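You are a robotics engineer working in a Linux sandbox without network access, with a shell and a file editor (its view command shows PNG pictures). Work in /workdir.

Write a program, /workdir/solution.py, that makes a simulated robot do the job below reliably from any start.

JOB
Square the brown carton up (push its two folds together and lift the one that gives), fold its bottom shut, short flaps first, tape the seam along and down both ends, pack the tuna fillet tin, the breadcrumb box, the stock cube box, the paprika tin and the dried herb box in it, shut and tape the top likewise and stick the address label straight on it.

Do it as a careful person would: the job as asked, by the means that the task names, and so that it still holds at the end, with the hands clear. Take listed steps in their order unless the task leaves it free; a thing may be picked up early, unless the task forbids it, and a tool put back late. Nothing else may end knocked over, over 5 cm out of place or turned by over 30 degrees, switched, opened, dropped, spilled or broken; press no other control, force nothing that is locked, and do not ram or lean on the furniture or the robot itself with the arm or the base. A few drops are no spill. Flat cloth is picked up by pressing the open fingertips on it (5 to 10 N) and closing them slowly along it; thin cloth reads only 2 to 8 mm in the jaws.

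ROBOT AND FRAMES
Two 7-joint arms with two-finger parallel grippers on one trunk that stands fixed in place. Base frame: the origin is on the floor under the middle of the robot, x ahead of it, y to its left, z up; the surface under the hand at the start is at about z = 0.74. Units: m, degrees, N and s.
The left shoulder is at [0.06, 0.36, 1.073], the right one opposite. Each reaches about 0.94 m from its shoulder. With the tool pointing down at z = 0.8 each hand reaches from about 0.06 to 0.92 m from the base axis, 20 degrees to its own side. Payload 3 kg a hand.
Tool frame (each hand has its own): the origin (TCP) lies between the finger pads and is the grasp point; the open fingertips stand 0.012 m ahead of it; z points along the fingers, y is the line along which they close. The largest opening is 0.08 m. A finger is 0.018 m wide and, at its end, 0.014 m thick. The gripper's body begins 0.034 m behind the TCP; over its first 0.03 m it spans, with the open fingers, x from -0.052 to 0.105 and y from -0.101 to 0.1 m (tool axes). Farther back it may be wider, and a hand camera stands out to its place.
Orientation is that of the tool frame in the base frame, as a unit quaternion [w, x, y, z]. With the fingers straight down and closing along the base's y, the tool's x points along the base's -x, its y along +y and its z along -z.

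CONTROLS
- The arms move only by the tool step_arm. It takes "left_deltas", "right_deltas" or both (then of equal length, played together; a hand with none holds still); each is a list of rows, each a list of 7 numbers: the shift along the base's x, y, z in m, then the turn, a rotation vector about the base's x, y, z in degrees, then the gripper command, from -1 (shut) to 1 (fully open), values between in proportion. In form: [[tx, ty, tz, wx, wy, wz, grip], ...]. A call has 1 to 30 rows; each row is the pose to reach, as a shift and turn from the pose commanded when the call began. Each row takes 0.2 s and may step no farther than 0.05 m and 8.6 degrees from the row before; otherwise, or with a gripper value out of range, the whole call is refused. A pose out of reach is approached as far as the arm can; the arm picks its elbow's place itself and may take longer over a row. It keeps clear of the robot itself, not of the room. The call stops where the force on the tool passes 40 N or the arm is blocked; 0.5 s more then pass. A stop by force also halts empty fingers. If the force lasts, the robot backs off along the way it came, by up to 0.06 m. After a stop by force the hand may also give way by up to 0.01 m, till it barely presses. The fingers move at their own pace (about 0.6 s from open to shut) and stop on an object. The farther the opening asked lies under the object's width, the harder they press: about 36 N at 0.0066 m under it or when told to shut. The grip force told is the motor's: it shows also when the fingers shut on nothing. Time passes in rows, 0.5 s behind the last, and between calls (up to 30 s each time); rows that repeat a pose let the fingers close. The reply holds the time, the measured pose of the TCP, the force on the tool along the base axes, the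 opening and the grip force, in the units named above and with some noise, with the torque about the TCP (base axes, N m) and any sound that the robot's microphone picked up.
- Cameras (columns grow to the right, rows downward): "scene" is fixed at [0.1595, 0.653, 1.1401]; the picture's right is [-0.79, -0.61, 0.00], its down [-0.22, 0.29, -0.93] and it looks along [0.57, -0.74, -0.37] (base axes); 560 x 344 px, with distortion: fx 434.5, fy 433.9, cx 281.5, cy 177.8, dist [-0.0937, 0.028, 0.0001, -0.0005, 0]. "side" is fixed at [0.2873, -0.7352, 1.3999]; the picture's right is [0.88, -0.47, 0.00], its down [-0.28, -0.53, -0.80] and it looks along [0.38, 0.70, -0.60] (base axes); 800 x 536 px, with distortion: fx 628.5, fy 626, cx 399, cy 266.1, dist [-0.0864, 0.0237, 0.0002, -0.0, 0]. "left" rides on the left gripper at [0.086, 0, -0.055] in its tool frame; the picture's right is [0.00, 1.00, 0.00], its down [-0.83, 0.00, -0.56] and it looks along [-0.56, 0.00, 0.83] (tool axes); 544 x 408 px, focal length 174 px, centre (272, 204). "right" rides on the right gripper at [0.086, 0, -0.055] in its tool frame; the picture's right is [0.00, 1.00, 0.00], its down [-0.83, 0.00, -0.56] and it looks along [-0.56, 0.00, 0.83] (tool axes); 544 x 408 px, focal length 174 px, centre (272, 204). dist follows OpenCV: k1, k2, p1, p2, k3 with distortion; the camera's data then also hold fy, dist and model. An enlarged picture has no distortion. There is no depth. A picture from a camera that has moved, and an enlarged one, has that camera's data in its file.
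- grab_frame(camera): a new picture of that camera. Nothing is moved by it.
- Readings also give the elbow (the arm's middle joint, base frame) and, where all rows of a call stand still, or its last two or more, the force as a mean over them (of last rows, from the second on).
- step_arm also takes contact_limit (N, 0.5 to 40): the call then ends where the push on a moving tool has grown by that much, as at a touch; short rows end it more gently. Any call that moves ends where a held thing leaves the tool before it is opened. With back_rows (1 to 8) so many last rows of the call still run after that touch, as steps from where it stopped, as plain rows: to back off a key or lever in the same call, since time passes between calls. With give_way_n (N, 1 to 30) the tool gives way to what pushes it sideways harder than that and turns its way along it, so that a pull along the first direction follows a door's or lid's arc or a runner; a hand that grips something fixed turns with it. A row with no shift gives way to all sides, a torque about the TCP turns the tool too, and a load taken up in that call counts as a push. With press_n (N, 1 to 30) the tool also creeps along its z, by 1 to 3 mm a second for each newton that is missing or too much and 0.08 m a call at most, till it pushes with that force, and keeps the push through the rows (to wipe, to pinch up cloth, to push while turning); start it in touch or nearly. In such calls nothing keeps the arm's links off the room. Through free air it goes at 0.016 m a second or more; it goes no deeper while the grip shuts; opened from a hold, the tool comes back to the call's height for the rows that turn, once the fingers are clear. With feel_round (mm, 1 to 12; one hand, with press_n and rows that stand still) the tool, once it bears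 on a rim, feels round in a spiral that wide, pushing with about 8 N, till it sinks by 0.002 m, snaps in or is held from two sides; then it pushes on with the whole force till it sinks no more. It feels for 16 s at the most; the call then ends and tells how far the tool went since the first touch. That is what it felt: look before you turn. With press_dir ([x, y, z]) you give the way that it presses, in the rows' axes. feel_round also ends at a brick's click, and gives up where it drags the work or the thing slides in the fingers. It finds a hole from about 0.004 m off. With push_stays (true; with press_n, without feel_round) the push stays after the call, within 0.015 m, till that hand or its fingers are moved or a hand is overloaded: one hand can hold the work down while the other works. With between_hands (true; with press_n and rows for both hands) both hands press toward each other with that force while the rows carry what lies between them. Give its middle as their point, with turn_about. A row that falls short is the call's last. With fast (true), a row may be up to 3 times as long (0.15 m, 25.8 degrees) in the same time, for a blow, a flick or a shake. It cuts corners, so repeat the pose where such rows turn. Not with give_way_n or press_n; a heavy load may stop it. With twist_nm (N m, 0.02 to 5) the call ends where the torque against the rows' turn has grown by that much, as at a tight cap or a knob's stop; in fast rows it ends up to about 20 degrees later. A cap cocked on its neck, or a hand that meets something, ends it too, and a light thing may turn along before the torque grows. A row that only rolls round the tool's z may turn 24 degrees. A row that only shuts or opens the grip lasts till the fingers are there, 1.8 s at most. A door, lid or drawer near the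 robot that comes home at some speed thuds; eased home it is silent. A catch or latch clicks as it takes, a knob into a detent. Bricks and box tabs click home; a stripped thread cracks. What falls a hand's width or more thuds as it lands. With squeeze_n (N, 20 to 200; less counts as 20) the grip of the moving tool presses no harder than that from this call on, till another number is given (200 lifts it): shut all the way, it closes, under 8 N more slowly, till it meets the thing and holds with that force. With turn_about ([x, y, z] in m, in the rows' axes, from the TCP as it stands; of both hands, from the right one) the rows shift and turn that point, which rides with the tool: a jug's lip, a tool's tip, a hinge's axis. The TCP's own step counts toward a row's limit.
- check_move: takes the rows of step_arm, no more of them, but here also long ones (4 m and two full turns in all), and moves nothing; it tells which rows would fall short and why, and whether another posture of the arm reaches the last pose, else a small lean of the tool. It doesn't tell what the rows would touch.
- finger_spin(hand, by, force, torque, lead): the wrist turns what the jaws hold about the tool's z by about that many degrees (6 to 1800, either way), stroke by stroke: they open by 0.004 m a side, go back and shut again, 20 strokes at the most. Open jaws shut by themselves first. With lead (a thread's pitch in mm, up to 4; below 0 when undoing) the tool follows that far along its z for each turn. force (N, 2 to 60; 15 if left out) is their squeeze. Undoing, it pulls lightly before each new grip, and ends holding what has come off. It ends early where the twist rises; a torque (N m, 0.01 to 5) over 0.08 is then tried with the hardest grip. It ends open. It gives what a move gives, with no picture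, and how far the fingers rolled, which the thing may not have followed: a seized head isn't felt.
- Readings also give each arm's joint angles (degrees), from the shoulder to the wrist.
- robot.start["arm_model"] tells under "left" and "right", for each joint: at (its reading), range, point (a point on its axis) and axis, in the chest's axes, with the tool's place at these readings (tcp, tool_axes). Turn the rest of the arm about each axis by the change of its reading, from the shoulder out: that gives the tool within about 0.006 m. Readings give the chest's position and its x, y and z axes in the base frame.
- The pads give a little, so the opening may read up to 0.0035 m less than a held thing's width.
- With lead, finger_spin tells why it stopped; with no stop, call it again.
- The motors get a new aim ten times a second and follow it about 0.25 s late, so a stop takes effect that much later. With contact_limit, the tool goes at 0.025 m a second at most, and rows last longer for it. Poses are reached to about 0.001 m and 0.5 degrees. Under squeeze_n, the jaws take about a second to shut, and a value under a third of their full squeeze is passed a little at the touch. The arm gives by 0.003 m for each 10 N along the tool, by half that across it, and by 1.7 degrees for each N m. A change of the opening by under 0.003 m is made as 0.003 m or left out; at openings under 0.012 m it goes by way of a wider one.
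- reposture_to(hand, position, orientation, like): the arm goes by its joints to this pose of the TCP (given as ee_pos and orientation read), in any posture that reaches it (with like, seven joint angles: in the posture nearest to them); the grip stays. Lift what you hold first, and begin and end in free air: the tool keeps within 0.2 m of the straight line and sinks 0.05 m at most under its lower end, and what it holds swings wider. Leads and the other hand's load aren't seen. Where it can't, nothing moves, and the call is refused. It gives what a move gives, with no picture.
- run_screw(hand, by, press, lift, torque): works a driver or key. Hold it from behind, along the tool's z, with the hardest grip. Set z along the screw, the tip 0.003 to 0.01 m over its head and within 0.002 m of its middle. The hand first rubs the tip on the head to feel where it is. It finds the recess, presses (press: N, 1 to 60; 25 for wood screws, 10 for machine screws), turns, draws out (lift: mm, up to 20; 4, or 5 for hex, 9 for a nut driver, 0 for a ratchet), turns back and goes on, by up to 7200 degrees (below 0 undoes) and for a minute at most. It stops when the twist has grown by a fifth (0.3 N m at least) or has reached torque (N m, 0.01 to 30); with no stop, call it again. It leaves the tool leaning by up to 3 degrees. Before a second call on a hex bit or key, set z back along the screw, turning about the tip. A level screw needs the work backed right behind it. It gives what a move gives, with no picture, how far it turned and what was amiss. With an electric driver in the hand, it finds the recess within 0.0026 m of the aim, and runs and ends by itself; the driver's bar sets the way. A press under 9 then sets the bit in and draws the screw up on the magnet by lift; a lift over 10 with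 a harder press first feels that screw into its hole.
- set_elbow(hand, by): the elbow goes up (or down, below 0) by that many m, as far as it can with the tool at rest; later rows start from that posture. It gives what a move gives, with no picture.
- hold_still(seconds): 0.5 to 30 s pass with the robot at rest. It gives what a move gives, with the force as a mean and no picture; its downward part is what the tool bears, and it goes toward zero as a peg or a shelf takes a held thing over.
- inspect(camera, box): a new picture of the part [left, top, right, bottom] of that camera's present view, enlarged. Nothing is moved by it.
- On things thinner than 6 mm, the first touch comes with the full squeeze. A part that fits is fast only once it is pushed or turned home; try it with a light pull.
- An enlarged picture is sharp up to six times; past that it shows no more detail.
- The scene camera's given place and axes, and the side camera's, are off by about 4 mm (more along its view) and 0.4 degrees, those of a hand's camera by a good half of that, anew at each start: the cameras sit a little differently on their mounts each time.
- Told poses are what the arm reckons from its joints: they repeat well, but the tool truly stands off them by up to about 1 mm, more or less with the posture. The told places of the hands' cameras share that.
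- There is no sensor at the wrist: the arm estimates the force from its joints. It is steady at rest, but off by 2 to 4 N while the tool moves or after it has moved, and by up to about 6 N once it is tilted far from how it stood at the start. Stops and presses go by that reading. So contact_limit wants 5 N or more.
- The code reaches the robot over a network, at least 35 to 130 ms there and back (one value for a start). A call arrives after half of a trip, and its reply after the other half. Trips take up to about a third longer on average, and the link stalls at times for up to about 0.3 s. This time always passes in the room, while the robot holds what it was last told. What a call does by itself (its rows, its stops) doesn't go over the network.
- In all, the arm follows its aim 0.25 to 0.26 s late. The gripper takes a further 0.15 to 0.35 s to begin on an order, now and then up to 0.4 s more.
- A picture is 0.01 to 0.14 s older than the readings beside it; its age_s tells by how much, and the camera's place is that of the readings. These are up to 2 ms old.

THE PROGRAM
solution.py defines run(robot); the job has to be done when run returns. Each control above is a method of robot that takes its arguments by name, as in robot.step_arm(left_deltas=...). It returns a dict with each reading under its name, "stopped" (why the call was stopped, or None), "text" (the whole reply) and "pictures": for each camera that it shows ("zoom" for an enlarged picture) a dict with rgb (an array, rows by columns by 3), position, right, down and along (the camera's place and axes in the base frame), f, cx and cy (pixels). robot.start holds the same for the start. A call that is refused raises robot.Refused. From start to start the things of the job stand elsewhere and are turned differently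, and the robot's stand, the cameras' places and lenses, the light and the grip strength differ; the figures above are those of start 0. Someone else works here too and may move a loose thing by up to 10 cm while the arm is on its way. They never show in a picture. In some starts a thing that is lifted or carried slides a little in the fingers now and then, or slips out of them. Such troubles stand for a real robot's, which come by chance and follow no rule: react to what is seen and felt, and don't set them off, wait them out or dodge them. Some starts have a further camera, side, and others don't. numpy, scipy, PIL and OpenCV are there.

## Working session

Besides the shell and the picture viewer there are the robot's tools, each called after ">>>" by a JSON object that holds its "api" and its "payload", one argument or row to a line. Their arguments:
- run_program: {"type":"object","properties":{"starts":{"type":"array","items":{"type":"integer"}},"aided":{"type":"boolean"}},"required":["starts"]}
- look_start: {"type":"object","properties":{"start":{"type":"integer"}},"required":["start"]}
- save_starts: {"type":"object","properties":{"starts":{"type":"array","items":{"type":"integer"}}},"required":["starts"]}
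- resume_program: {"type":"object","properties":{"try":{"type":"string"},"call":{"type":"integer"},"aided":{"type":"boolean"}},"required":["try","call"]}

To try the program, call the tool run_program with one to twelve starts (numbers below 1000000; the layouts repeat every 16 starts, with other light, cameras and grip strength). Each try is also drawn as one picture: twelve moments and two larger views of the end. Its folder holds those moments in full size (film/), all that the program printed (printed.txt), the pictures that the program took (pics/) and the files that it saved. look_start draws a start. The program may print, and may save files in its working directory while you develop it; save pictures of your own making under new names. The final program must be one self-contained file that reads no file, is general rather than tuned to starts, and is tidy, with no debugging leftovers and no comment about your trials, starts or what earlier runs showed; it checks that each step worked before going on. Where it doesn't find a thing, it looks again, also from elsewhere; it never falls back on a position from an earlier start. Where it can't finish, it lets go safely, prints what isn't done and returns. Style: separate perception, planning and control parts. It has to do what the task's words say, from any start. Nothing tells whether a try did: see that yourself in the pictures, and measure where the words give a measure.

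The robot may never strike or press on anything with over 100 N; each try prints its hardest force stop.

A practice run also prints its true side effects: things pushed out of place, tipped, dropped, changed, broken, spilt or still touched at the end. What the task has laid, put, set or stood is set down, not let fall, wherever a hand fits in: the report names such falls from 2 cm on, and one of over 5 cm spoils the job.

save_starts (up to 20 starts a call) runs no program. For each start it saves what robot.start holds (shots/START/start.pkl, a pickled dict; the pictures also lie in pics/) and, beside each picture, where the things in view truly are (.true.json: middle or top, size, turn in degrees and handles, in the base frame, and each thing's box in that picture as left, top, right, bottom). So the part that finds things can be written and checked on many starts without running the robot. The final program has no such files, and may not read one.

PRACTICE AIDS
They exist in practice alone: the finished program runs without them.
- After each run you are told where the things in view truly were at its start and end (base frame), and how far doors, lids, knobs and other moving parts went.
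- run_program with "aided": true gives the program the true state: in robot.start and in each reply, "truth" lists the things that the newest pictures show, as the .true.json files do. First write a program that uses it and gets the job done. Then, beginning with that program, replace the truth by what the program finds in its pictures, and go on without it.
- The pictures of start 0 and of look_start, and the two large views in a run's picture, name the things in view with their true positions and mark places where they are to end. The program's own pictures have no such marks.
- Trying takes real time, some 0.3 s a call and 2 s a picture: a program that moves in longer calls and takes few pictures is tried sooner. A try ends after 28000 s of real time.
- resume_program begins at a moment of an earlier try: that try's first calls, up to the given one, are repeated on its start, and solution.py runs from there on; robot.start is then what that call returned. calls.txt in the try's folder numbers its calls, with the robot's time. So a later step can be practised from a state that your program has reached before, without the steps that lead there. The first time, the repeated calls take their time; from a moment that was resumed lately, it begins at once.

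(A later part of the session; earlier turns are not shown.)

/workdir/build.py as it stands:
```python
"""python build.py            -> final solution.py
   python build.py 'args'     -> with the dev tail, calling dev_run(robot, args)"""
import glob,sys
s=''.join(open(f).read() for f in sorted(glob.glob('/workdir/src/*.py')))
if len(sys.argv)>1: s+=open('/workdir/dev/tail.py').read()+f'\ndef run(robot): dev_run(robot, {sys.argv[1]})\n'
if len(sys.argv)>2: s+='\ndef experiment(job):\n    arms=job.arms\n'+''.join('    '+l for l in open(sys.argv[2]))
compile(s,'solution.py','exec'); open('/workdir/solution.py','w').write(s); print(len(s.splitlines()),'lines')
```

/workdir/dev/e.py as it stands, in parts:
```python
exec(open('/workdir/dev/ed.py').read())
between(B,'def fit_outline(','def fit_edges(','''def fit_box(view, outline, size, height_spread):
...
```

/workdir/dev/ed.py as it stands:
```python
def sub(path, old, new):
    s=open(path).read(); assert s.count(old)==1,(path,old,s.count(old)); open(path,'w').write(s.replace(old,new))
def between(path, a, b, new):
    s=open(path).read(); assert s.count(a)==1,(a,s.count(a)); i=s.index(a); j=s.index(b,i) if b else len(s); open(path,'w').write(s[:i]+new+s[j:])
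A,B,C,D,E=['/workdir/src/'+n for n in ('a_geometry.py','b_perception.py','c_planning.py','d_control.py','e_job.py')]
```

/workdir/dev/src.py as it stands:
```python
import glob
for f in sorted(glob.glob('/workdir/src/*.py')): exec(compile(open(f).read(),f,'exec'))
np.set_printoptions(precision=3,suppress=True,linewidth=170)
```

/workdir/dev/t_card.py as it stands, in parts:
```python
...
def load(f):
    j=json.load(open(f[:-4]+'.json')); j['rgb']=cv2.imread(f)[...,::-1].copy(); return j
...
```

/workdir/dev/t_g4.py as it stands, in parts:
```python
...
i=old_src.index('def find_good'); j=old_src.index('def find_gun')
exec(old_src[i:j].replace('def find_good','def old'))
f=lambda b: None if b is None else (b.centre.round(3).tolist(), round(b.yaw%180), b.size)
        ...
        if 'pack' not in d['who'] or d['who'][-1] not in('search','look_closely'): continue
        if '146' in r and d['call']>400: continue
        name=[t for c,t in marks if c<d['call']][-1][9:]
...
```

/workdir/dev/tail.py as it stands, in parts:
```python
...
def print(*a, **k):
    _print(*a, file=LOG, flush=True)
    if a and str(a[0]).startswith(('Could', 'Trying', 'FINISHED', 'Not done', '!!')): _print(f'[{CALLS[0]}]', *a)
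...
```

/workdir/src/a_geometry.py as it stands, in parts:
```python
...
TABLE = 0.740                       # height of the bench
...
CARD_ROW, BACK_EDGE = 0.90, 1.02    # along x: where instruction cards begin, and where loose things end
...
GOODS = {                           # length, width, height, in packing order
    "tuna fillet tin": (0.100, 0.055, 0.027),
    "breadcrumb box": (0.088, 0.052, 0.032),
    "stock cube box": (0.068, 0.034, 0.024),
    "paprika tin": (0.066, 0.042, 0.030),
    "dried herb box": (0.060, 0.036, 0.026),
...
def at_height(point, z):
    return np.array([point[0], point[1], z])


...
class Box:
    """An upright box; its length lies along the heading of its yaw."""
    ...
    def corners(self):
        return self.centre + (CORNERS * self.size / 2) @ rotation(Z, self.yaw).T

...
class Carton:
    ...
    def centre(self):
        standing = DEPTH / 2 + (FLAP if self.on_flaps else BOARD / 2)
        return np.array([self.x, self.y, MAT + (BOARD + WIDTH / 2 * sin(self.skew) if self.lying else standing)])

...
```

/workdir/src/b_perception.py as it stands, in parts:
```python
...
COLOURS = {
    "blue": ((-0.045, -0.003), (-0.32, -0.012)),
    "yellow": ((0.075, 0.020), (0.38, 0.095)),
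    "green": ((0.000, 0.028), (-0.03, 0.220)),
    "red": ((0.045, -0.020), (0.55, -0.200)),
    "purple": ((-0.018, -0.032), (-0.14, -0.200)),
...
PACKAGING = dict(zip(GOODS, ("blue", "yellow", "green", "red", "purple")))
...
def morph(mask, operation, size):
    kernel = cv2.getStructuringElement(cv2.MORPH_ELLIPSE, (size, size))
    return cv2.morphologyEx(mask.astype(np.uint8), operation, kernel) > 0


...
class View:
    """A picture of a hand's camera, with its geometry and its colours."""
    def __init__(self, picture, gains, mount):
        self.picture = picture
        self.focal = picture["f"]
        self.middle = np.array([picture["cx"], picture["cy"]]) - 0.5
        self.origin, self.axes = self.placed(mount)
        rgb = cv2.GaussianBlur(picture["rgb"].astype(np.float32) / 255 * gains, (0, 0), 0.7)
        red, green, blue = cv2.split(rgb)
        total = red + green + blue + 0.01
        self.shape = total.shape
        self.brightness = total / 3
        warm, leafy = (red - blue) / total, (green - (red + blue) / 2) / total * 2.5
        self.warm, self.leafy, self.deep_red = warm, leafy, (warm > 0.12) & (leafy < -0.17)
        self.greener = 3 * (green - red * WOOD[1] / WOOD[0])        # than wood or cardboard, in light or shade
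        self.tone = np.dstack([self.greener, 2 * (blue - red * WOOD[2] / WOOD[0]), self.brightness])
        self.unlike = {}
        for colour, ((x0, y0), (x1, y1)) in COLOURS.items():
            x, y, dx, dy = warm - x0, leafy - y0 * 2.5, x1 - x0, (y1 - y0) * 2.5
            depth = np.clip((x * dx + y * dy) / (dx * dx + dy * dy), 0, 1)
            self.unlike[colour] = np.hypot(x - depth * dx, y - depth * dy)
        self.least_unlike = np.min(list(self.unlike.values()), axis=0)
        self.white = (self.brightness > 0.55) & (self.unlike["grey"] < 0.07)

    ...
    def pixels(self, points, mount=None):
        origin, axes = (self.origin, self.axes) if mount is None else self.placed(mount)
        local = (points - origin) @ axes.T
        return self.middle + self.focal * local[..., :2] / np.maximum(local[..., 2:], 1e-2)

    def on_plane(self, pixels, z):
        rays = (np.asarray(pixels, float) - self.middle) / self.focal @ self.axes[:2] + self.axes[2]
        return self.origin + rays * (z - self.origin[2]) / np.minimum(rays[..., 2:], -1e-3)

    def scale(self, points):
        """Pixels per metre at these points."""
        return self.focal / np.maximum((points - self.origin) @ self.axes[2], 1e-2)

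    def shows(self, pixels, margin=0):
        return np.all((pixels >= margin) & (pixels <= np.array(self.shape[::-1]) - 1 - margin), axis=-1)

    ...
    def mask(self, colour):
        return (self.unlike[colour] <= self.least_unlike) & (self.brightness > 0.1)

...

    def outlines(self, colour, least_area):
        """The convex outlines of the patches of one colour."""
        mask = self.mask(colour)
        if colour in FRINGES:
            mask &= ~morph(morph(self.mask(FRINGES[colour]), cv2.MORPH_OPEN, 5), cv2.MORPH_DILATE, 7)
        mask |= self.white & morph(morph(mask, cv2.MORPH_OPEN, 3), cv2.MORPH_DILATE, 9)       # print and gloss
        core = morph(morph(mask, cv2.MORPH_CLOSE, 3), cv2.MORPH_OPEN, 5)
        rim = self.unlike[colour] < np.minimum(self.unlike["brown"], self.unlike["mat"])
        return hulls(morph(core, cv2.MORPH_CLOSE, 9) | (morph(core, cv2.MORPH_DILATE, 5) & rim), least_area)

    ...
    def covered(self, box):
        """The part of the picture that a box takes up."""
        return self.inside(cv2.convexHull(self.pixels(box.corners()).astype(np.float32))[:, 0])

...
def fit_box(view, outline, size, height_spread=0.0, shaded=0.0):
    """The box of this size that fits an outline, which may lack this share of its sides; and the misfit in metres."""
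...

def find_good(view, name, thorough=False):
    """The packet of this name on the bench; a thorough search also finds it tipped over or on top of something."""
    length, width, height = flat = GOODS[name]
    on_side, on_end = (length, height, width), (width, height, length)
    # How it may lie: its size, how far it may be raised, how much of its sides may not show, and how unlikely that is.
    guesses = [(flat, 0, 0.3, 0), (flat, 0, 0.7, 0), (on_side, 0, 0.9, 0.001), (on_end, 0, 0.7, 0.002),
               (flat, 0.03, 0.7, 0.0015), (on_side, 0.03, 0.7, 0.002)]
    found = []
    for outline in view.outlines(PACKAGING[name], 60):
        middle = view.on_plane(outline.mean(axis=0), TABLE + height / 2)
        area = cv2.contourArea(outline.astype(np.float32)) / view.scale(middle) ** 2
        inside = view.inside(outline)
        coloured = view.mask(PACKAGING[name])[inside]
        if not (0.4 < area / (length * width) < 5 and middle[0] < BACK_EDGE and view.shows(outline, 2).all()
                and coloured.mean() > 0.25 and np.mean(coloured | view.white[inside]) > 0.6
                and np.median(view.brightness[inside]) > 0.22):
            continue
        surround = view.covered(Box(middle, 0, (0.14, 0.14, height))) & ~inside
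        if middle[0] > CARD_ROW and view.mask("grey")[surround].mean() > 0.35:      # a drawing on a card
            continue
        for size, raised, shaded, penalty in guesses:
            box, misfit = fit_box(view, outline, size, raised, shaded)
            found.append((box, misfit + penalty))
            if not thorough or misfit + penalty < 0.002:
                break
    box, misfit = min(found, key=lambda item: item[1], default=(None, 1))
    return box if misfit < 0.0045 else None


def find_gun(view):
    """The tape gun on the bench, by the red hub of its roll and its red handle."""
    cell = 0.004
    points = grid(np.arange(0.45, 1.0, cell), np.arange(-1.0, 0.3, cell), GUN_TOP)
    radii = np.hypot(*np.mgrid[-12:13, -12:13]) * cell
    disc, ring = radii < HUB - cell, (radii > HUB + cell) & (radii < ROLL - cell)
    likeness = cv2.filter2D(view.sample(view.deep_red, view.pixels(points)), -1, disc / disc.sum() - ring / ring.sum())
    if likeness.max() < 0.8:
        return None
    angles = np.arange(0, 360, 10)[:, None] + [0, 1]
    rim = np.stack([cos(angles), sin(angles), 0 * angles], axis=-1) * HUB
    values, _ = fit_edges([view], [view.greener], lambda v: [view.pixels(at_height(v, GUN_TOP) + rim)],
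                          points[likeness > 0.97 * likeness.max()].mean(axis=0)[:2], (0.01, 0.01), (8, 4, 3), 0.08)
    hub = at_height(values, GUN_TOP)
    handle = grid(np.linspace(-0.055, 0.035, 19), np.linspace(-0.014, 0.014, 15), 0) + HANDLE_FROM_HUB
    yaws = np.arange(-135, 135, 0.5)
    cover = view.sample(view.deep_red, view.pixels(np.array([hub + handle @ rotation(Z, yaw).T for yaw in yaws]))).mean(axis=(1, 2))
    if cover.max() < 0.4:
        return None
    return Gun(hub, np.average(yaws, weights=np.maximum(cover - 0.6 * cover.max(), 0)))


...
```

```bash
cd /workdir/dev; cat > t_146.py <<'EOF'
from src import *
import pickle
from PIL import Image
D = pickle.load(open('/workdir/runs/096_start146/data.pkl','rb'))
name='paprika tin'; L,W,H=GOODS[name]; tiles=[]
for d in D:
    if d['call'] in (15,17,19,21,23,25,27,33,35):
        v = View(d['picture'], d['gains'], d['mount'])
        img=d['picture']['rgb'].copy()
        b=find_good(v,name,True)
        print(d['call'], d['who'][-1], None if b is None else (b.centre.round(3),round(b.yaw%180),b.size))
        for outline in v.outlines('red',60):
            m=v.on_plane(outline.mean(axis=0), 0.76)
            cv2.polylines(img,[outline.astype(np.int32)],True,(0,255,0),1)
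            if np.hypot(m[0]-0.83,m[1]-0.19)>0.05: continue
            print('     ',m,*[' '.join(f'{fit_box(v,outline,s,hs,sh)[1]*1000:.1f}' for hs,sh in ((0,0.3),(0,0.7),(0,0.9),(0.03,0.7)))+' |' for s in ((L,W,H),(L,H,W),(W,H,L))])
        tiles.append(img)
while len(tiles)%3: tiles.append(tiles[0]*0)
Image.fromarray(np.vstack([np.hstack(tiles[i:i+3]) for i in range(0,len(tiles),3)])).save('/workdir/v/a.png')
EOF
python t_146.py
```

```text
15 search None
      [0.846 0.221 0.76 ] 16.5 16.2 16.3 5.5 | 15.5 15.2 15.0 3.5 | 17.7 17.5 18.1 5.2 |
17 search (array([0.743, 0.147, 0.861]), 77, (0.066, 0.03, 0.042))
      [0.847 0.208 0.76 ] 15.2 15.9 15.8 3.7 | 13.9 13.5 13.5 2.5 | 15.6 15.4 15.3 4.2 |
19 look_closely None
      [0.833 0.164 0.76 ] 15.6 14.8 14.6 14.7 | 14.2 13.2 12.9 13.2 | 6.4 4.9 4.3 6.7 |
21 search None
      [0.844 0.205 0.76 ] 15.1 14.9 14.9 4.4 | 13.8 13.5 13.5 2.6 | 16.7 16.6 17.1 4.5 |
23 search None
      [0.842 0.21  0.76 ] 17.1 17.3 17.0 4.1 | 14.9 14.7 14.6 2.7 | 16.4 16.3 16.3 4.7 |
25 search (array([0.829, 0.187, 0.761]), 80, (0.066, 0.03, 0.042))
      [0.844 0.181 0.76 ] 7.9 5.7 4.8 6.6 | 6.8 3.5 2.0 6.4 | 9.0 6.3 5.4 8.5 |
27 look_closely None
      [0.832 0.186 0.76 ] 10.3 10.3 10.4 3.9 | 9.9 10.0 10.0 1.5 | 10.4 10.4 10.4 2.0 |
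33 search None
      [0.846 0.216 0.76 ] 17.7 17.5 17.4 7.5 | 16.5 16.3 16.3 4.5 | 19.9 19.6 19.5 6.5 |
35 search None
      [0.848 0.223 0.76 ] 17.3 17.3 17.2 4.8 | 16.3 16.4 16.4 4.0 | 19.4 19.1 19.0 5.9 |
```

View /workdir/v/a.png

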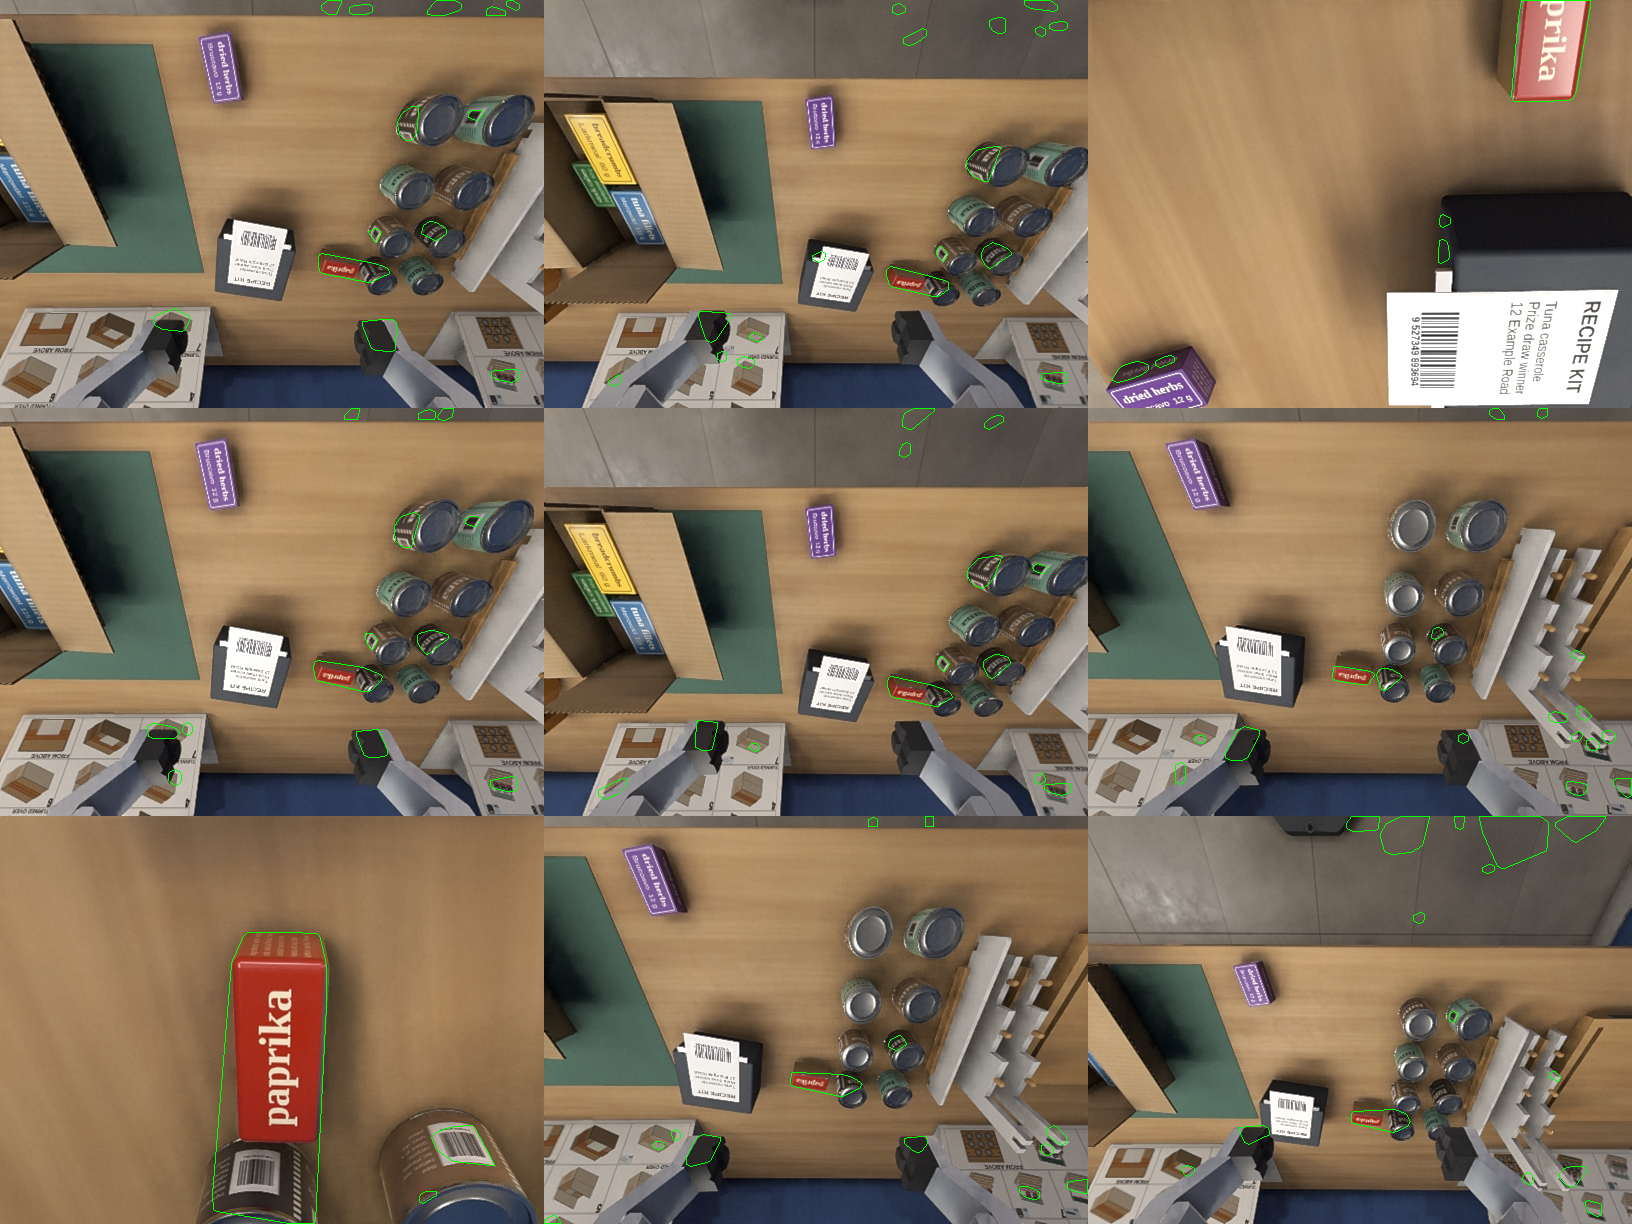

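```bash
cd /workdir/dev; cat > t_depth.py <<'EOF'
from src import *
import pickle,glob,collections
S=collections.defaultdict(list)
def depth(v,c):
    (x0,y0),(x1,y1)=COLOURS[c]; x,y,dx,dy=v.warm-x0,v.leafy-y0*2.5,x1-x0,(y1-y0)*2.5
    return (x*dx+y*dy)/(dx*dx+dy*dy)
for r in sorted(glob.glob('/workdir/runs/094*')+glob.glob('/workdir/runs/088*')+glob.glob('/workdir/runs/086*')):
    D=pickle.load(open(r+'/data.pkl','rb'))
    d=[d for d in D if 'look_at_goods' in d['who']][0]
    v=View(d['picture'],d['gains'],d['mount'])
    cans=v.covered(Box(np.array([0.72,d['mat'][1]+0.585,0.77]),0,(0.3,0.14,0.06)))
    for name,c in PACKAGING.items():
        b=find_good(v,name); dep=depth(v,c); m=v.mask(c)
        if b:
            top=v.covered(Box(at_height(b.centre,b.top),b.yaw,(b.size[0]-0.004,b.size[1]-0.004,0)))
            S[c,'good'].append(np.percentile(dep[top],[25,50,75])); 
        k=cans&m&~(v.covered(b) if b else False)
        k=morph(k,cv2.MORPH_OPEN,3)
        if k.sum()>30: S[c,'can'].append(np.percentile(dep[k],[50,90,98]))
for k in sorted(S):
    a=np.array(S[k]); print(k,len(a),'min',a.min(0),'p20',np.percentile(a,20,axis=0),'med',np.median(a,0),'max',a.max(0))
EOF
python t_depth.py
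```

```text
('blue', 'can') 32 min [0.133 0.356 0.432] p20 [0.176 0.384 0.485] med [0.195 0.405 0.499] max [0.236 0.457 0.55 ]
('blue', 'good') 32 min [0.182 0.384 0.682] p20 [0.206 0.475 0.798] med [0.231 0.548 0.821] max [0.323 0.657 0.879]
('green', 'can') 32 min [0.079 0.139 0.161] p20 [0.091 0.148 0.172] med [0.096 0.154 0.188] max [0.107 0.169 0.214]
('green', 'good') 32 min [-0.001  0.038  0.151] p20 [0.23  0.371 0.578] med [0.245 0.432 0.656] max [0.414 0.547 0.786]
('purple', 'can') 15 min [-0.039 -0.005  0.025] p20 [-0.018  0.031  0.059] med [-0.013  0.06   0.096] max [0.02  0.098 0.144]
('purple', 'good') 32 min [-0.025 -0.003  0.014] p20 [0.005 0.034 0.055] med [0.038 0.075 0.116] max [0.416 0.618 0.755]
('red', 'can') 32 min [0.001 0.031 0.05 ] p20 [0.007 0.044 0.068] med [0.012 0.051 0.075] max [0.019 0.069 0.099]
('red', 'good') 32 min [0.066 0.1   0.145] p20 [0.225 0.35  0.498] med [0.251 0.373 0.544] max [0.359 0.523 0.741]
('yellow', 'can') 32 min [-0.019  0.078  0.117] p20 [0.01  0.105 0.133] med [0.022 0.122 0.153] max [0.042 0.144 0.197]
('yellow', 'good') 32 min [0.286 0.551 0.697] p20 [0.521 0.663 0.745] med [0.746 0.793 0.83 ] max [0.805 0.832 0.872]
```

```bash
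cd /workdir/dev; cat > t_depth2.py <<'EOF'
from src import *
import pickle,glob,collections
from PIL import Image
tiles=[]
for r in sorted(glob.glob('/workdir/runs/094*'))[:6]:
    D=pickle.load(open(r+'/data.pkl','rb'))
    d=[d for d in D if 'look_at_goods' in d['who']][0]
    v=View(d['picture'],d['gains'],d['mount']); img=d['picture']['rgb'].copy()
    for name,c in PACKAGING.items():
        b=find_good(v,name)
        if b: cv2.polylines(img,[v.pixels(b.corners()[[1,3,7,5]]).astype(np.int32)],True,(0,255,0),1)
    tiles.append(img)
Image.fromarray(np.vstack([np.hstack(tiles[i:i+3]) for i in range(0,len(tiles),3)])).save('/workdir/v/a.png')
EOF
python t_depth2.py
```

```text
(no output)
```

View /workdir/v/a.png

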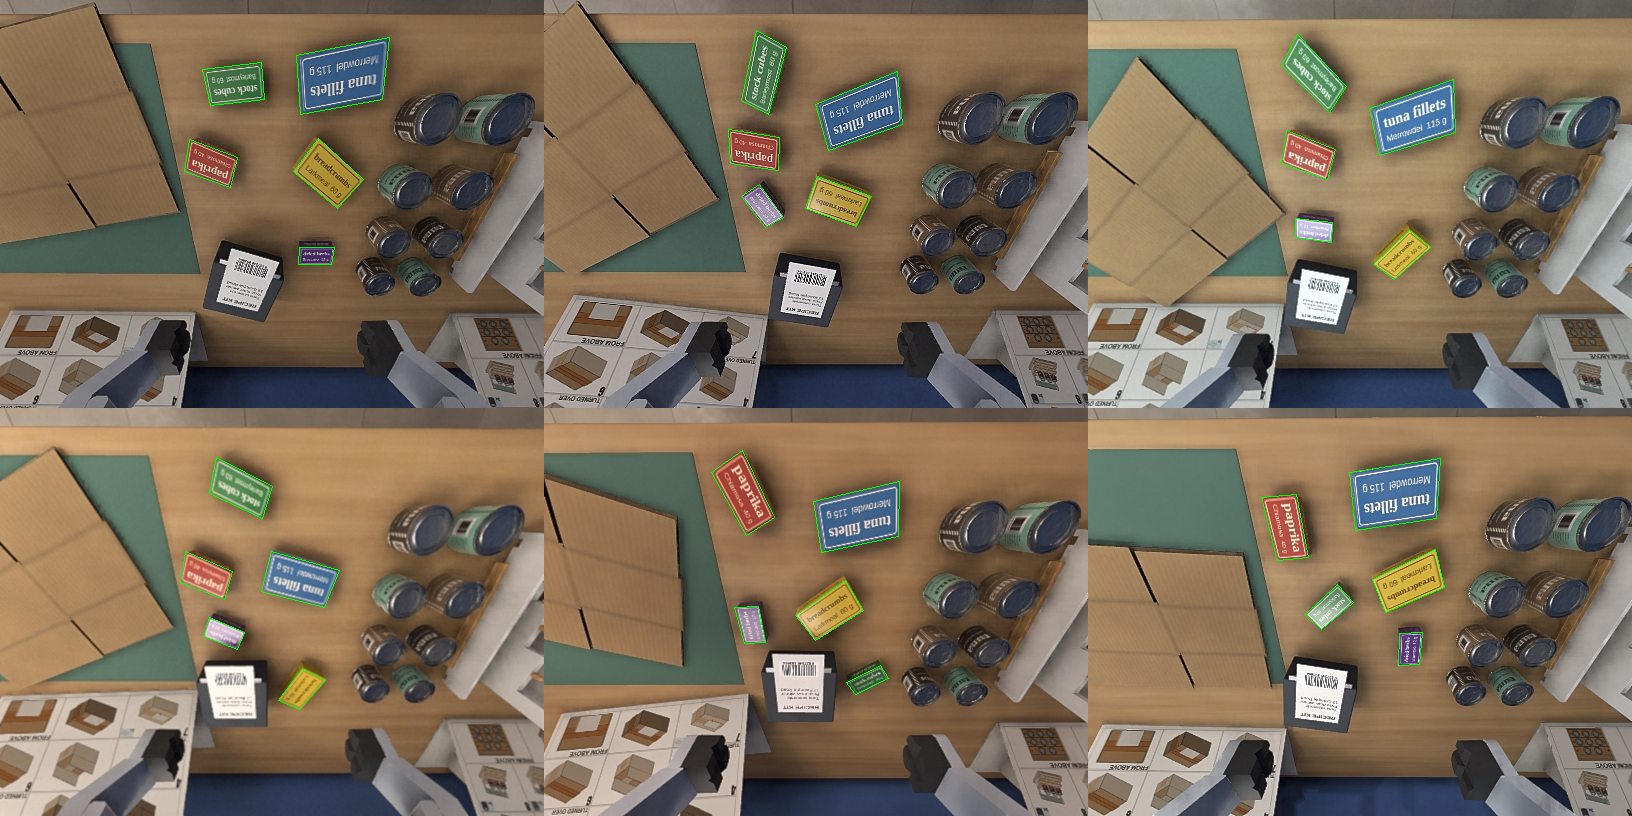

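```bash
cd /workdir; cat > /tmp/e1.py <<'EOF'
exec(open('/workdir/dev/ed.py').read())
sub(B, '''        self.unlike = {}
''', '''        self.unlike, self.vivid = {}, {}
''')
sub(B, '''            self.unlike[colour] = np.hypot(x - depth * dx, y - depth * dy)
''', '''            self.unlike[colour], self.vivid[colour] = np.hypot(x - depth * dx, y - depth * dy), depth * self.brightness
''')
sub(B, '''    def outlines(self, colour, least_area):
        """The convex outlines of the patches of one colour."""
        mask = self.mask(colour)
''', '''    def outlines(self, colour, least_area, vivid):
        """The convex outlines of the patches of one colour that are at least this vivid."""
        mask = self.mask(colour) & (self.vivid[colour] >= vivid)
''')
between(B, 'def find_good(view, name, thorough=False):', 'def find_gun(view):', '''def packet_outlines(view, name, vivid):
    """The outlines in a picture that could be the packet of this name."""
    length, width, height = GOODS[name]
    for outline in view.outlines(PACKAGING[name], 60, vivid):
        middle = view.on_plane(outline.mean(axis=0), TABLE + height / 2)
        area = cv2.contourArea(outline.astype(np.float32)) / view.scale(middle) ** 2
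        inside = view.inside(outline)
        coloured = view.mask(PACKAGING[name])[inside]
        if 0.4 < area / (length * width) < 5 and middle[0] < BACK_EDGE and view.shows(outline, 2).all() \\
                and coloured.mean() > 0.25 and np.mean(coloured | view.white[inside]) > 0.6 \\
                and np.median(view.brightness[inside]) > 0.22:
            surround = view.covered(Box(middle, 0, (0.14, 0.14, height))) & ~inside
            if middle[0] < CARD_ROW or view.mask("grey")[surround].mean() < 0.35:       # else a drawing on a card
                yield outline


def find_good(view, name, thorough=False):
    """The packet of this name on the bench; a thorough search also finds it tipped over or on top of something."""
    length, width, height = flat = GOODS[name]
    on_side, on_end = (length, height, width), (width, height, length)
    # How it may lie: its size, how far it may be raised, how much of its sides may not show, and how unlikely that is.
    guesses = [(flat, 0, 0.3, 0), (flat, 0, 0.7, 0), (on_side, 0, 0.9, 0.001), (on_end, 0, 0.7, 0.002),
               (flat, 0.03, 0.7, 0.0015), (on_side, 0.03, 0.7, 0.002)]
    best, least = None, 0.0045
    for vivid in (0, 0.06, 0.16):       # a neighbour's dull hue can run into the packet's
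        for outline in packet_outlines(view, name, vivid):
            for size, raised, shaded, penalty in guesses if thorough else guesses[:1]:
                box, misfit = fit_box(view, outline, size, raised, shaded)
                misfit += penalty + 0.0007 * bool(vivid)
                if misfit < least:
                    best, least = box, misfit
                if misfit < 0.002:
                    break
        if least < 0.003:
            break
    return best


''')
EOF
python /tmp/e1.py; grep -n "outlines(" src/*.py; cd dev; sed -i "s/v.outlines('red',60)/v.outlines('red',60,0.06)/" t_146.py; python t_146.py | grep -v "^  "
sed -i "s/exec(old_src\[i:j\].replace('def find_good','def old'))/exec(old_src[i:j].replace('def find_good','def old').replace(', 60)',', 60, 0)'))/; s/if '146' in r and d\['call'\]>400/if '146' in r and d['call']>350 or '083_start108' in r and d['call']>330/" t_g4.py
(python t_g4.py '094*' '08[2-4]*' > /tmp/o1.txt &  python t_g4.py '08[5-8]*' '080*' > /tmp/o2.txt; wait); cat /tmp/o1.txt /tmp/o2.txt
```

```text
src/b_perception.py:105:    def outlines(self, colour, least_area, vivid):
src/b_perception.py:242:def packet_outlines(view, name, vivid):
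src/b_perception.py:245:    for outline in view.outlines(PACKAGING[name], 60, vivid):
src/b_perception.py:267:        for outline in packet_outlines(view, name, vivid):
15 search (array([0.829, 0.186, 0.761]), 80, (0.066, 0.03, 0.042))
17 search (array([0.828, 0.186, 0.761]), 77, (0.066, 0.03, 0.042))
19 look_closely None
21 search (array([0.829, 0.186, 0.761]), 77, (0.066, 0.03, 0.042))
23 search (array([0.828, 0.185, 0.761]), 80, (0.066, 0.03, 0.042))
25 search (array([0.829, 0.187, 0.761]), 80, (0.066, 0.03, 0.042))
27 look_closely (array([0.832, 0.185, 0.761]), 78, (0.066, 0.03, 0.042))
33 search (array([0.83 , 0.186, 0.761]), 79, (0.066, 0.03, 0.042))
35 search (array([0.828, 0.185, 0.761]), 75, (0.066, 0.03, 0.042))
082_start99 310 search dried h old ([0.888, -0.131, 0.753], 128, (0.06, 0.036, 0.026)) new ([0.882, -0.128, 0.753], 123, (0.06, 0.036, 0.026))
083_start102 257 search stock c old None new ([0.537, -0.008, 0.752], 117, (0.068, 0.034, 0.024))
083_start108 303 search stock c old ([0.932, 0.094, 0.752], 122, (0.068, 0.034, 0.024)) new ([0.923, 0.091, 0.757], 120, (0.068, 0.024, 0.034))
094_start146 344 search paprika old ([0.855, 0.169, 0.755], 64, (0.066, 0.042, 0.03)) new ([0.844, 0.166, 0.761], 75, (0.066, 0.03, 0.042))
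094_start146 346 look_c paprika old ([0.847, 0.161, 0.775], 79, (0.042, 0.03, 0.066)) new ([0.848, 0.167, 0.761], 79, (0.066, 0.03, 0.042))
094_start146 349 look_c paprika old ([0.847, 0.17, 0.761], 75, (0.066, 0.03, 0.042)) new ([0.848, 0.17, 0.761], 79, (0.066, 0.03, 0.042))
632
085_start115 294 search dried h old ([0.854, -0.108, 0.79], 21, (0.036, 0.026, 0.06)) new ([0.876, -0.123, 0.758], 117, (0.06, 0.026, 0.036))
085_start115 302 search dried h old ([0.89, -0.13, 0.753], 133, (0.06, 0.036, 0.026)) new ([0.884, -0.128, 0.753], 124, (0.06, 0.036, 0.026))
086_start122 332 look_c dried h old ([0.674, -0.054, 0.753], 73, (0.06, 0.036, 0.026)) new ([0.675, -0.047, 0.758], 72, (0.06, 0.026, 0.036))
088_start131 302 search dried h old ([0.892, -0.128, 0.753], 134, (0.06, 0.036, 0.026)) new ([0.884, -0.125, 0.753], 124, (0.06, 0.036, 0.026))
088_start134 219 search tuna fi old ([0.581, 0.088, 0.87], 101, (0.055, 0.027, 0.1)) new ([0.571, 0.103, 0.754], 100, (0.1, 0.055, 0.027))
583
```

```bash
cd /workdir; cp -r src src_bak_097; python build.py 'first=0,last=99'
```

```text
2179 lines
```

>>> {"api": "run_program", "payload": {
  "starts": [148,149,150,151,152,153,154,155,156,157,158,159]
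}}

```text
start 148: the program ran to its end; ended at 1212 s after 575 calls; force stops 0; side effects: none; picture: runs/097_start148/film.png
truly, at the start (base frame, m): brown carton middle [0.693, -0.177, 0.744], turned -62.0 degrees; tuna fillet tin middle [0.589, 0.154, 0.753], turned 93.0 degrees; brown carton inside top [0.658, -0.196, 0.82], turned -62.0 degrees; breadcrumb box middle [0.671, 0.191, 0.756], turned -101.0 degrees; stock cube box middle [0.557, 0.036, 0.752], turned -88.0 degrees; paprika tin middle [0.644, 0.052, 0.755], turned -87.0 degrees; dried herb box middle [0.724, 0.049, 0.753], turned -106.0 degrees; address label middle [0.852, 0.086, 0.815], turned -68.0 degrees; brown carton front bottom flap middle [0.619, -0.217, 0.744], turned to 0.0 degrees (shut 90.0, open 0.0); brown carton left bottom flap middle [0.606, -0.184, 0.75], turned to 0.0 degrees (shut 90.0, open 0.0); brown carton back bottom flap middle [0.69, -0.349, 0.753], turned to 0.0 degrees (shut 90.0, open 0.0); brown carton left wall middle [0.677, -0.146, 0.75], turned to 2.0 degrees (shut 90.0, open 0.0); brown carton right bottom flap middle [0.71, -0.378, 0.746], turned to -0.0 degrees (shut 90.0, open 0.0); brown carton back wall middle [0.764, -0.31, 0.753], turned to 178.0 degrees (shut 90.0, open 0.0); brown carton left top flap middle [0.747, -0.109, 0.75], turned to 0.0 degrees (shut 90.0, open 0.0); brown carton front top flap middle [0.767, -0.138, 0.744], turned to 0.0 degrees (shut 90.0, open 0.0)
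truly, at the end (base frame, m): brown carton middle [0.633, -0.162, 0.789], turned 0.0 degrees; tuna fillet tin middle [0.687, -0.237, 0.763], turned 0.0 degrees; brown carton inside top [0.634, -0.238, 0.75], turned 0.0 degrees; breadcrumb box middle [0.584, -0.238, 0.766], turned 1.0 degrees; stock cube box middle [0.635, -0.293, 0.762], turned 178.0 degrees; paprika tin middle [0.64, -0.247, 0.793], turned -89.0 degrees; dried herb box middle [0.633, -0.187, 0.758], turned -180.0 degrees; address label middle [0.635, -0.208, 0.838], turned -90.0 degrees; stepped side middle [0.735, 0.56, 0.835], turned 0.0 degrees; stepped side middle [0.735, 0.515, 0.835], turned 0.0 degrees; red tape gun middle [0.716, -0.578, 0.769], turned 17.0 degrees; header sign middle [0.735, 0.47, 0.778], turned -180.0 degrees; red plug middle [0.576, -0.725, 0.746], turned -90.0 degrees; panel rest middle [0.735, 0.515, 0.75], turned -90.0 degrees; video lamp middle [0.815, -0.785, 0.842], turned -90.0 degrees; red lead middle [0.678, -0.795, 0.743]
truly, parts that move: brown carton front bottom flap turns from 90 (shut) to 0 (open) degrees: 0 at the start, -88.4 to 90.3 on the way, 90 at the end; brown carton left bottom flap turns from 90 (shut) to 0 (open) degrees: 0 at the start, 0 to 119.4 on the way, 89.7 at the end; brown carton back bottom flap turns from 90 (shut) to 0 (open) degrees: 0 at the start, -87.2 to 90.3 on the way, 90 at the end; brown carton left wall turns from 90 (shut) to 0 (open) degrees: 2 at the start, 2 to 135 on the way, 89.8 at the end; brown carton right bottom flap turns from 90 (shut) to 0 (open) degrees: -0 at the start, -0 to 119.7 on the way, 89.7 at the end; brown carton back wall turns from 90 (shut) to 0 (open) degrees: 178 at the start, 45 to 178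 on the way, 90.2 at the end; brown carton left top flap turns from 90 (shut) to 0 (open) degrees: 0 at the start, 0 to 120.1 on the way, 90 at the end; brown carton front top flap turns from 90 (shut) to 0 (open) degrees: 0 at the start, -161.9 to 90.3 on the way, 90.3 at the end
[292] Trying again: stopped in row 5 (right hand): the held thing left the tool; the commanded pose is now the measured one.
[304] Trying again: the hand lands on something.
[314] Trying again: the hand lands on something.
[324] Trying again: the hand lands on something.
[334] Trying again: the hand lands on something.
[564] Could not lay the label on the carton: a pose was not reached.
[568] Could not lay the label on the carton: a pose was not reached.
[573] Could not lay the label on the carton: a pose was not reached.

start 149: the program ran to its end; ended at 1053 s after 507 calls; force stops 0; side effects: none; picture: runs/097_start149/film.png
truly, at the start (base frame, m): brown carton middle [0.621, -0.209, 0.744], turned -83.0 degrees; tuna fillet tin middle [0.585, 0.136, 0.753], turned -82.0 degrees; brown carton inside top [0.582, -0.214, 0.82], turned -83.0 degrees; breadcrumb box middle [0.678, 0.098, 0.756], turned -71.0 degrees; stock cube box middle [0.554, 0.001, 0.752], turned 50.0 degrees; paprika tin middle [0.643, -0.012, 0.755], turned 77.0 degrees; dried herb box middle [0.71, -0.005, 0.753], turned -88.0 degrees; address label middle [0.796, 0.097, 0.815], turned -109.0 degrees; brown carton back bottom flap middle [0.557, -0.368, 0.753], turned to 0.0 degrees (shut 90.0, open 0.0); brown carton right bottom flap middle [0.566, -0.403, 0.746], turned to -0.0 degrees (shut 90.0, open 0.0); brown carton back wall middle [0.64, -0.357, 0.753], turned to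 178.0 degrees (shut 90.0, open 0.0); brown carton right wall middle [0.645, -0.392, 0.746], turned to 2.0 degrees (shut 90.0, open 0.0); slim hot pepper tuna can middle [0.605, 0.263, 0.768], turned -65.0 degrees; slim sweet corn tuna can middle [0.688, 0.263, 0.768], turned -65.0 degrees; brown carton front bottom flap middle [0.538, -0.22, 0.744], turned to 0.0 degrees (shut 90.0, open 0.0); brown carton back top flap middle [0.723, -0.346, 0.753], turned to 0.0 degrees (shut 90.0, open 0.0)
truly, at the end (base frame, m): brown carton middle [0.637, -0.213, 0.789], turned 1.0 degrees; tuna fillet tin middle [0.691, -0.287, 0.763], turned 2.0 degrees; brown carton inside top [0.639, -0.29, 0.75], turned 1.0 degrees; breadcrumb box middle [0.583, -0.29, 0.765], turned -178.0 degrees; stock cube box middle [0.639, -0.34, 0.757], turned 0.0 degrees; paprika tin middle [0.642, -0.298, 0.794], turned 92.0 degrees; dried herb box middle [0.636, -0.238, 0.758], turned -178.0 degrees; address label middle [0.637, -0.26, 0.837], turned -89.0 degrees; red tape gun middle [0.692, -0.613, 0.769], turned 11.0 degrees; stepped side middle [0.735, 0.51, 0.835], turned 0.0 degrees; stepped side middle [0.735, 0.465, 0.835], turned 0.0 degrees; header sign middle [0.735, 0.42, 0.778], turned -180.0 degrees; red plug middle [0.575, -0.775, 0.746], turned -90.0 degrees; panel rest middle [0.735, 0.465, 0.75], turned -90.0 degrees; brown carton back top flap middle [0.636, -0.328, 0.835], turned to 90.0 degrees (shut 90.0, open 0.0); brown carton back wall middle [0.637, -0.367, 0.789], turned to 88.5 degrees (shut 90.0, open 0.0)
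truly, parts that move: brown carton back bottom flap turns from 90 (shut) to 0 (open) degrees: 0 at the start, -87.7 to 90.3 on the way, 90 at the end; brown carton right bottom flap turns from 90 (shut) to 0 (open) degrees: -0 at the start, -0 to 120.6 on the way, 89.7 at the end; brown carton back wall turns from 90 (shut) to 0 (open) degrees: 178 at the start, 45 to 178 on the way, 88.5 at the end; brown carton right wall turns from 90 (shut) to 0 (open) degrees: 2 at the start, 2 to 135 on the way, 91.5 at the end; brown carton front bottom flap turns from 90 (shut) to 0 (open) degrees: 0 at the start, -88.8 to 90.3 on the way, 90 at the end; brown carton back top flap turns from 90 (shut) to 0 (open) degrees: 0 at the start, -164.6 to 90.3 on the way, 90 at the end; brown carton left wall turns from 90 (shut) to 0 (open) degrees: 2 at the start, 2 to 91.6 on the way, 91.5 at the end; brown carton left top flap turns from 90 (shut) to 0 (open) degrees: 0 at the start, 0 to 119.3 on the way, 89.9 at the end
[484] Could not lay the label on the carton: a pose was not reached.
[488] Could not lay the label on the carton: a pose was not reached.
[507] FINISHED 507

start 150: the program ran to its end; ended at 1054 s after 513 calls; force stops 0; side effects: none; picture: runs/097_start150/film.png
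truly, at the start (base frame, m): brown carton middle [0.659, -0.234, 0.744], turned -106.0 degrees; tuna fillet tin middle [0.569, 0.104, 0.753], turned -80.0 degrees; brown carton inside top [0.621, -0.224, 0.82], turned -106.0 degrees; breadcrumb box middle [0.697, 0.167, 0.756], turned -19.0 degrees; stock cube box middle [0.537, -0.009, 0.752], turned -64.0 degrees; paprika tin middle [0.761, -0.068, 0.757], turned -178.0 degrees; dried herb box middle [0.68, 0.047, 0.753], turned 168.0 degrees; address label middle [0.83, 0.069, 0.815], turned -78.0 degrees; brown carton back bottom flap middle [0.538, -0.356, 0.753], turned to 0.0 degrees (shut 90.0, open 0.0); brown carton right bottom flap middle [0.532, -0.391, 0.746], turned to -0.0 degrees (shut 90.0, open 0.0); brown carton back wall middle [0.619, -0.379, 0.753], turned to 178.0 degrees (shut 90.0, open 0.0); slim hot pepper tuna can middle [0.605, 0.263, 0.768], turned -65.0 degrees; brown carton front bottom flap middle [0.578, -0.212, 0.744], turned to 0.0 degrees (shut 90.0, open 0.0); brown carton right wall middle [0.609, -0.413, 0.746], turned to 2.0 degrees (shut 90.0, open 0.0); brown carton left bottom flap middle [0.591, -0.179, 0.75], turned to 0.0 degrees (shut 90.0, open 0.0); slim sweet corn tuna can middle [0.688, 0.263, 0.768], turned -65.0 degrees
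truly, at the end (base frame, m): brown carton middle [0.635, -0.215, 0.789], turned 1.0 degrees; tuna fillet tin middle [0.688, -0.291, 0.763], turned -179.0 degrees; brown carton inside top [0.637, -0.291, 0.75], turned 1.0 degrees; breadcrumb box middle [0.578, -0.294, 0.765], turned -179.0 degrees; stock cube box middle [0.636, -0.342, 0.757], turned 0.0 degrees; paprika tin middle [0.639, -0.302, 0.794], turned -89.0 degrees; dried herb box middle [0.633, -0.24, 0.758], turned -178.0 degrees; address label middle [0.638, -0.263, 0.837], turned -89.0 degrees; stepped side middle [0.735, 0.51, 0.835], turned 0.0 degrees; red tape gun middle [0.739, -0.617, 0.769], turned 7.0 degrees; stepped side middle [0.735, 0.465, 0.835], turned 0.0 degrees; header sign middle [0.735, 0.42, 0.778], turned -180.0 degrees; red plug middle [0.576, -0.775, 0.746], turned -90.0 degrees; panel rest middle [0.735, 0.465, 0.75], turned -90.0 degrees; brown carton back top flap middle [0.634, -0.33, 0.835], turned to 90.0 degrees (shut 90.0, open 0.0); brown carton back wall middle [0.635, -0.368, 0.789], turned to 88.7 degrees (shut 90.0, open 0.0)
truly, parts that move: brown carton back bottom flap turns from 90 (shut) to 0 (open) degrees: 0 at the start, -87.5 to 90.3 on the way, 90 at the end; brown carton right bottom flap turns from 90 (shut) to 0 (open) degrees: -0 at the start, -0 to 120.3 on the way, 89.7 at the end; brown carton back wall turns from 90 (shut) to 0 (open) degrees: 178 at the start, 45 to 178 on the way, 88.7 at the end; brown carton front bottom flap turns from 90 (shut) to 0 (open) degrees: 0 at the start, -88.5 to 90.3 on the way, 90 at the end; brown carton right wall turns from 90 (shut) to 0 (open) degrees: 2 at the start, 2 to 135 on the way, 91.3 at the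 end; brown carton left bottom flap turns from 90 (shut) to 0 (open) degrees: 0 at the start, 0 to 119.5 on the way, 89.7 at the end; brown carton left wall turns from 90 (shut) to 0 (open) degrees: 2 at the start, 2 to 91.5 on the way, 91.3 at the end; brown carton back top flap turns from 90 (shut) to 0 (open) degrees: 0 at the start, -162.2 to 90.3 on the way, 90 at the end
[513] FINISHED 513

start 151: the simulator could not run this start; take another

start 152: the program ran to its end; ended at 1138 s after 495 calls; force stops 0; side effects: none; picture: runs/097_start152/film.png
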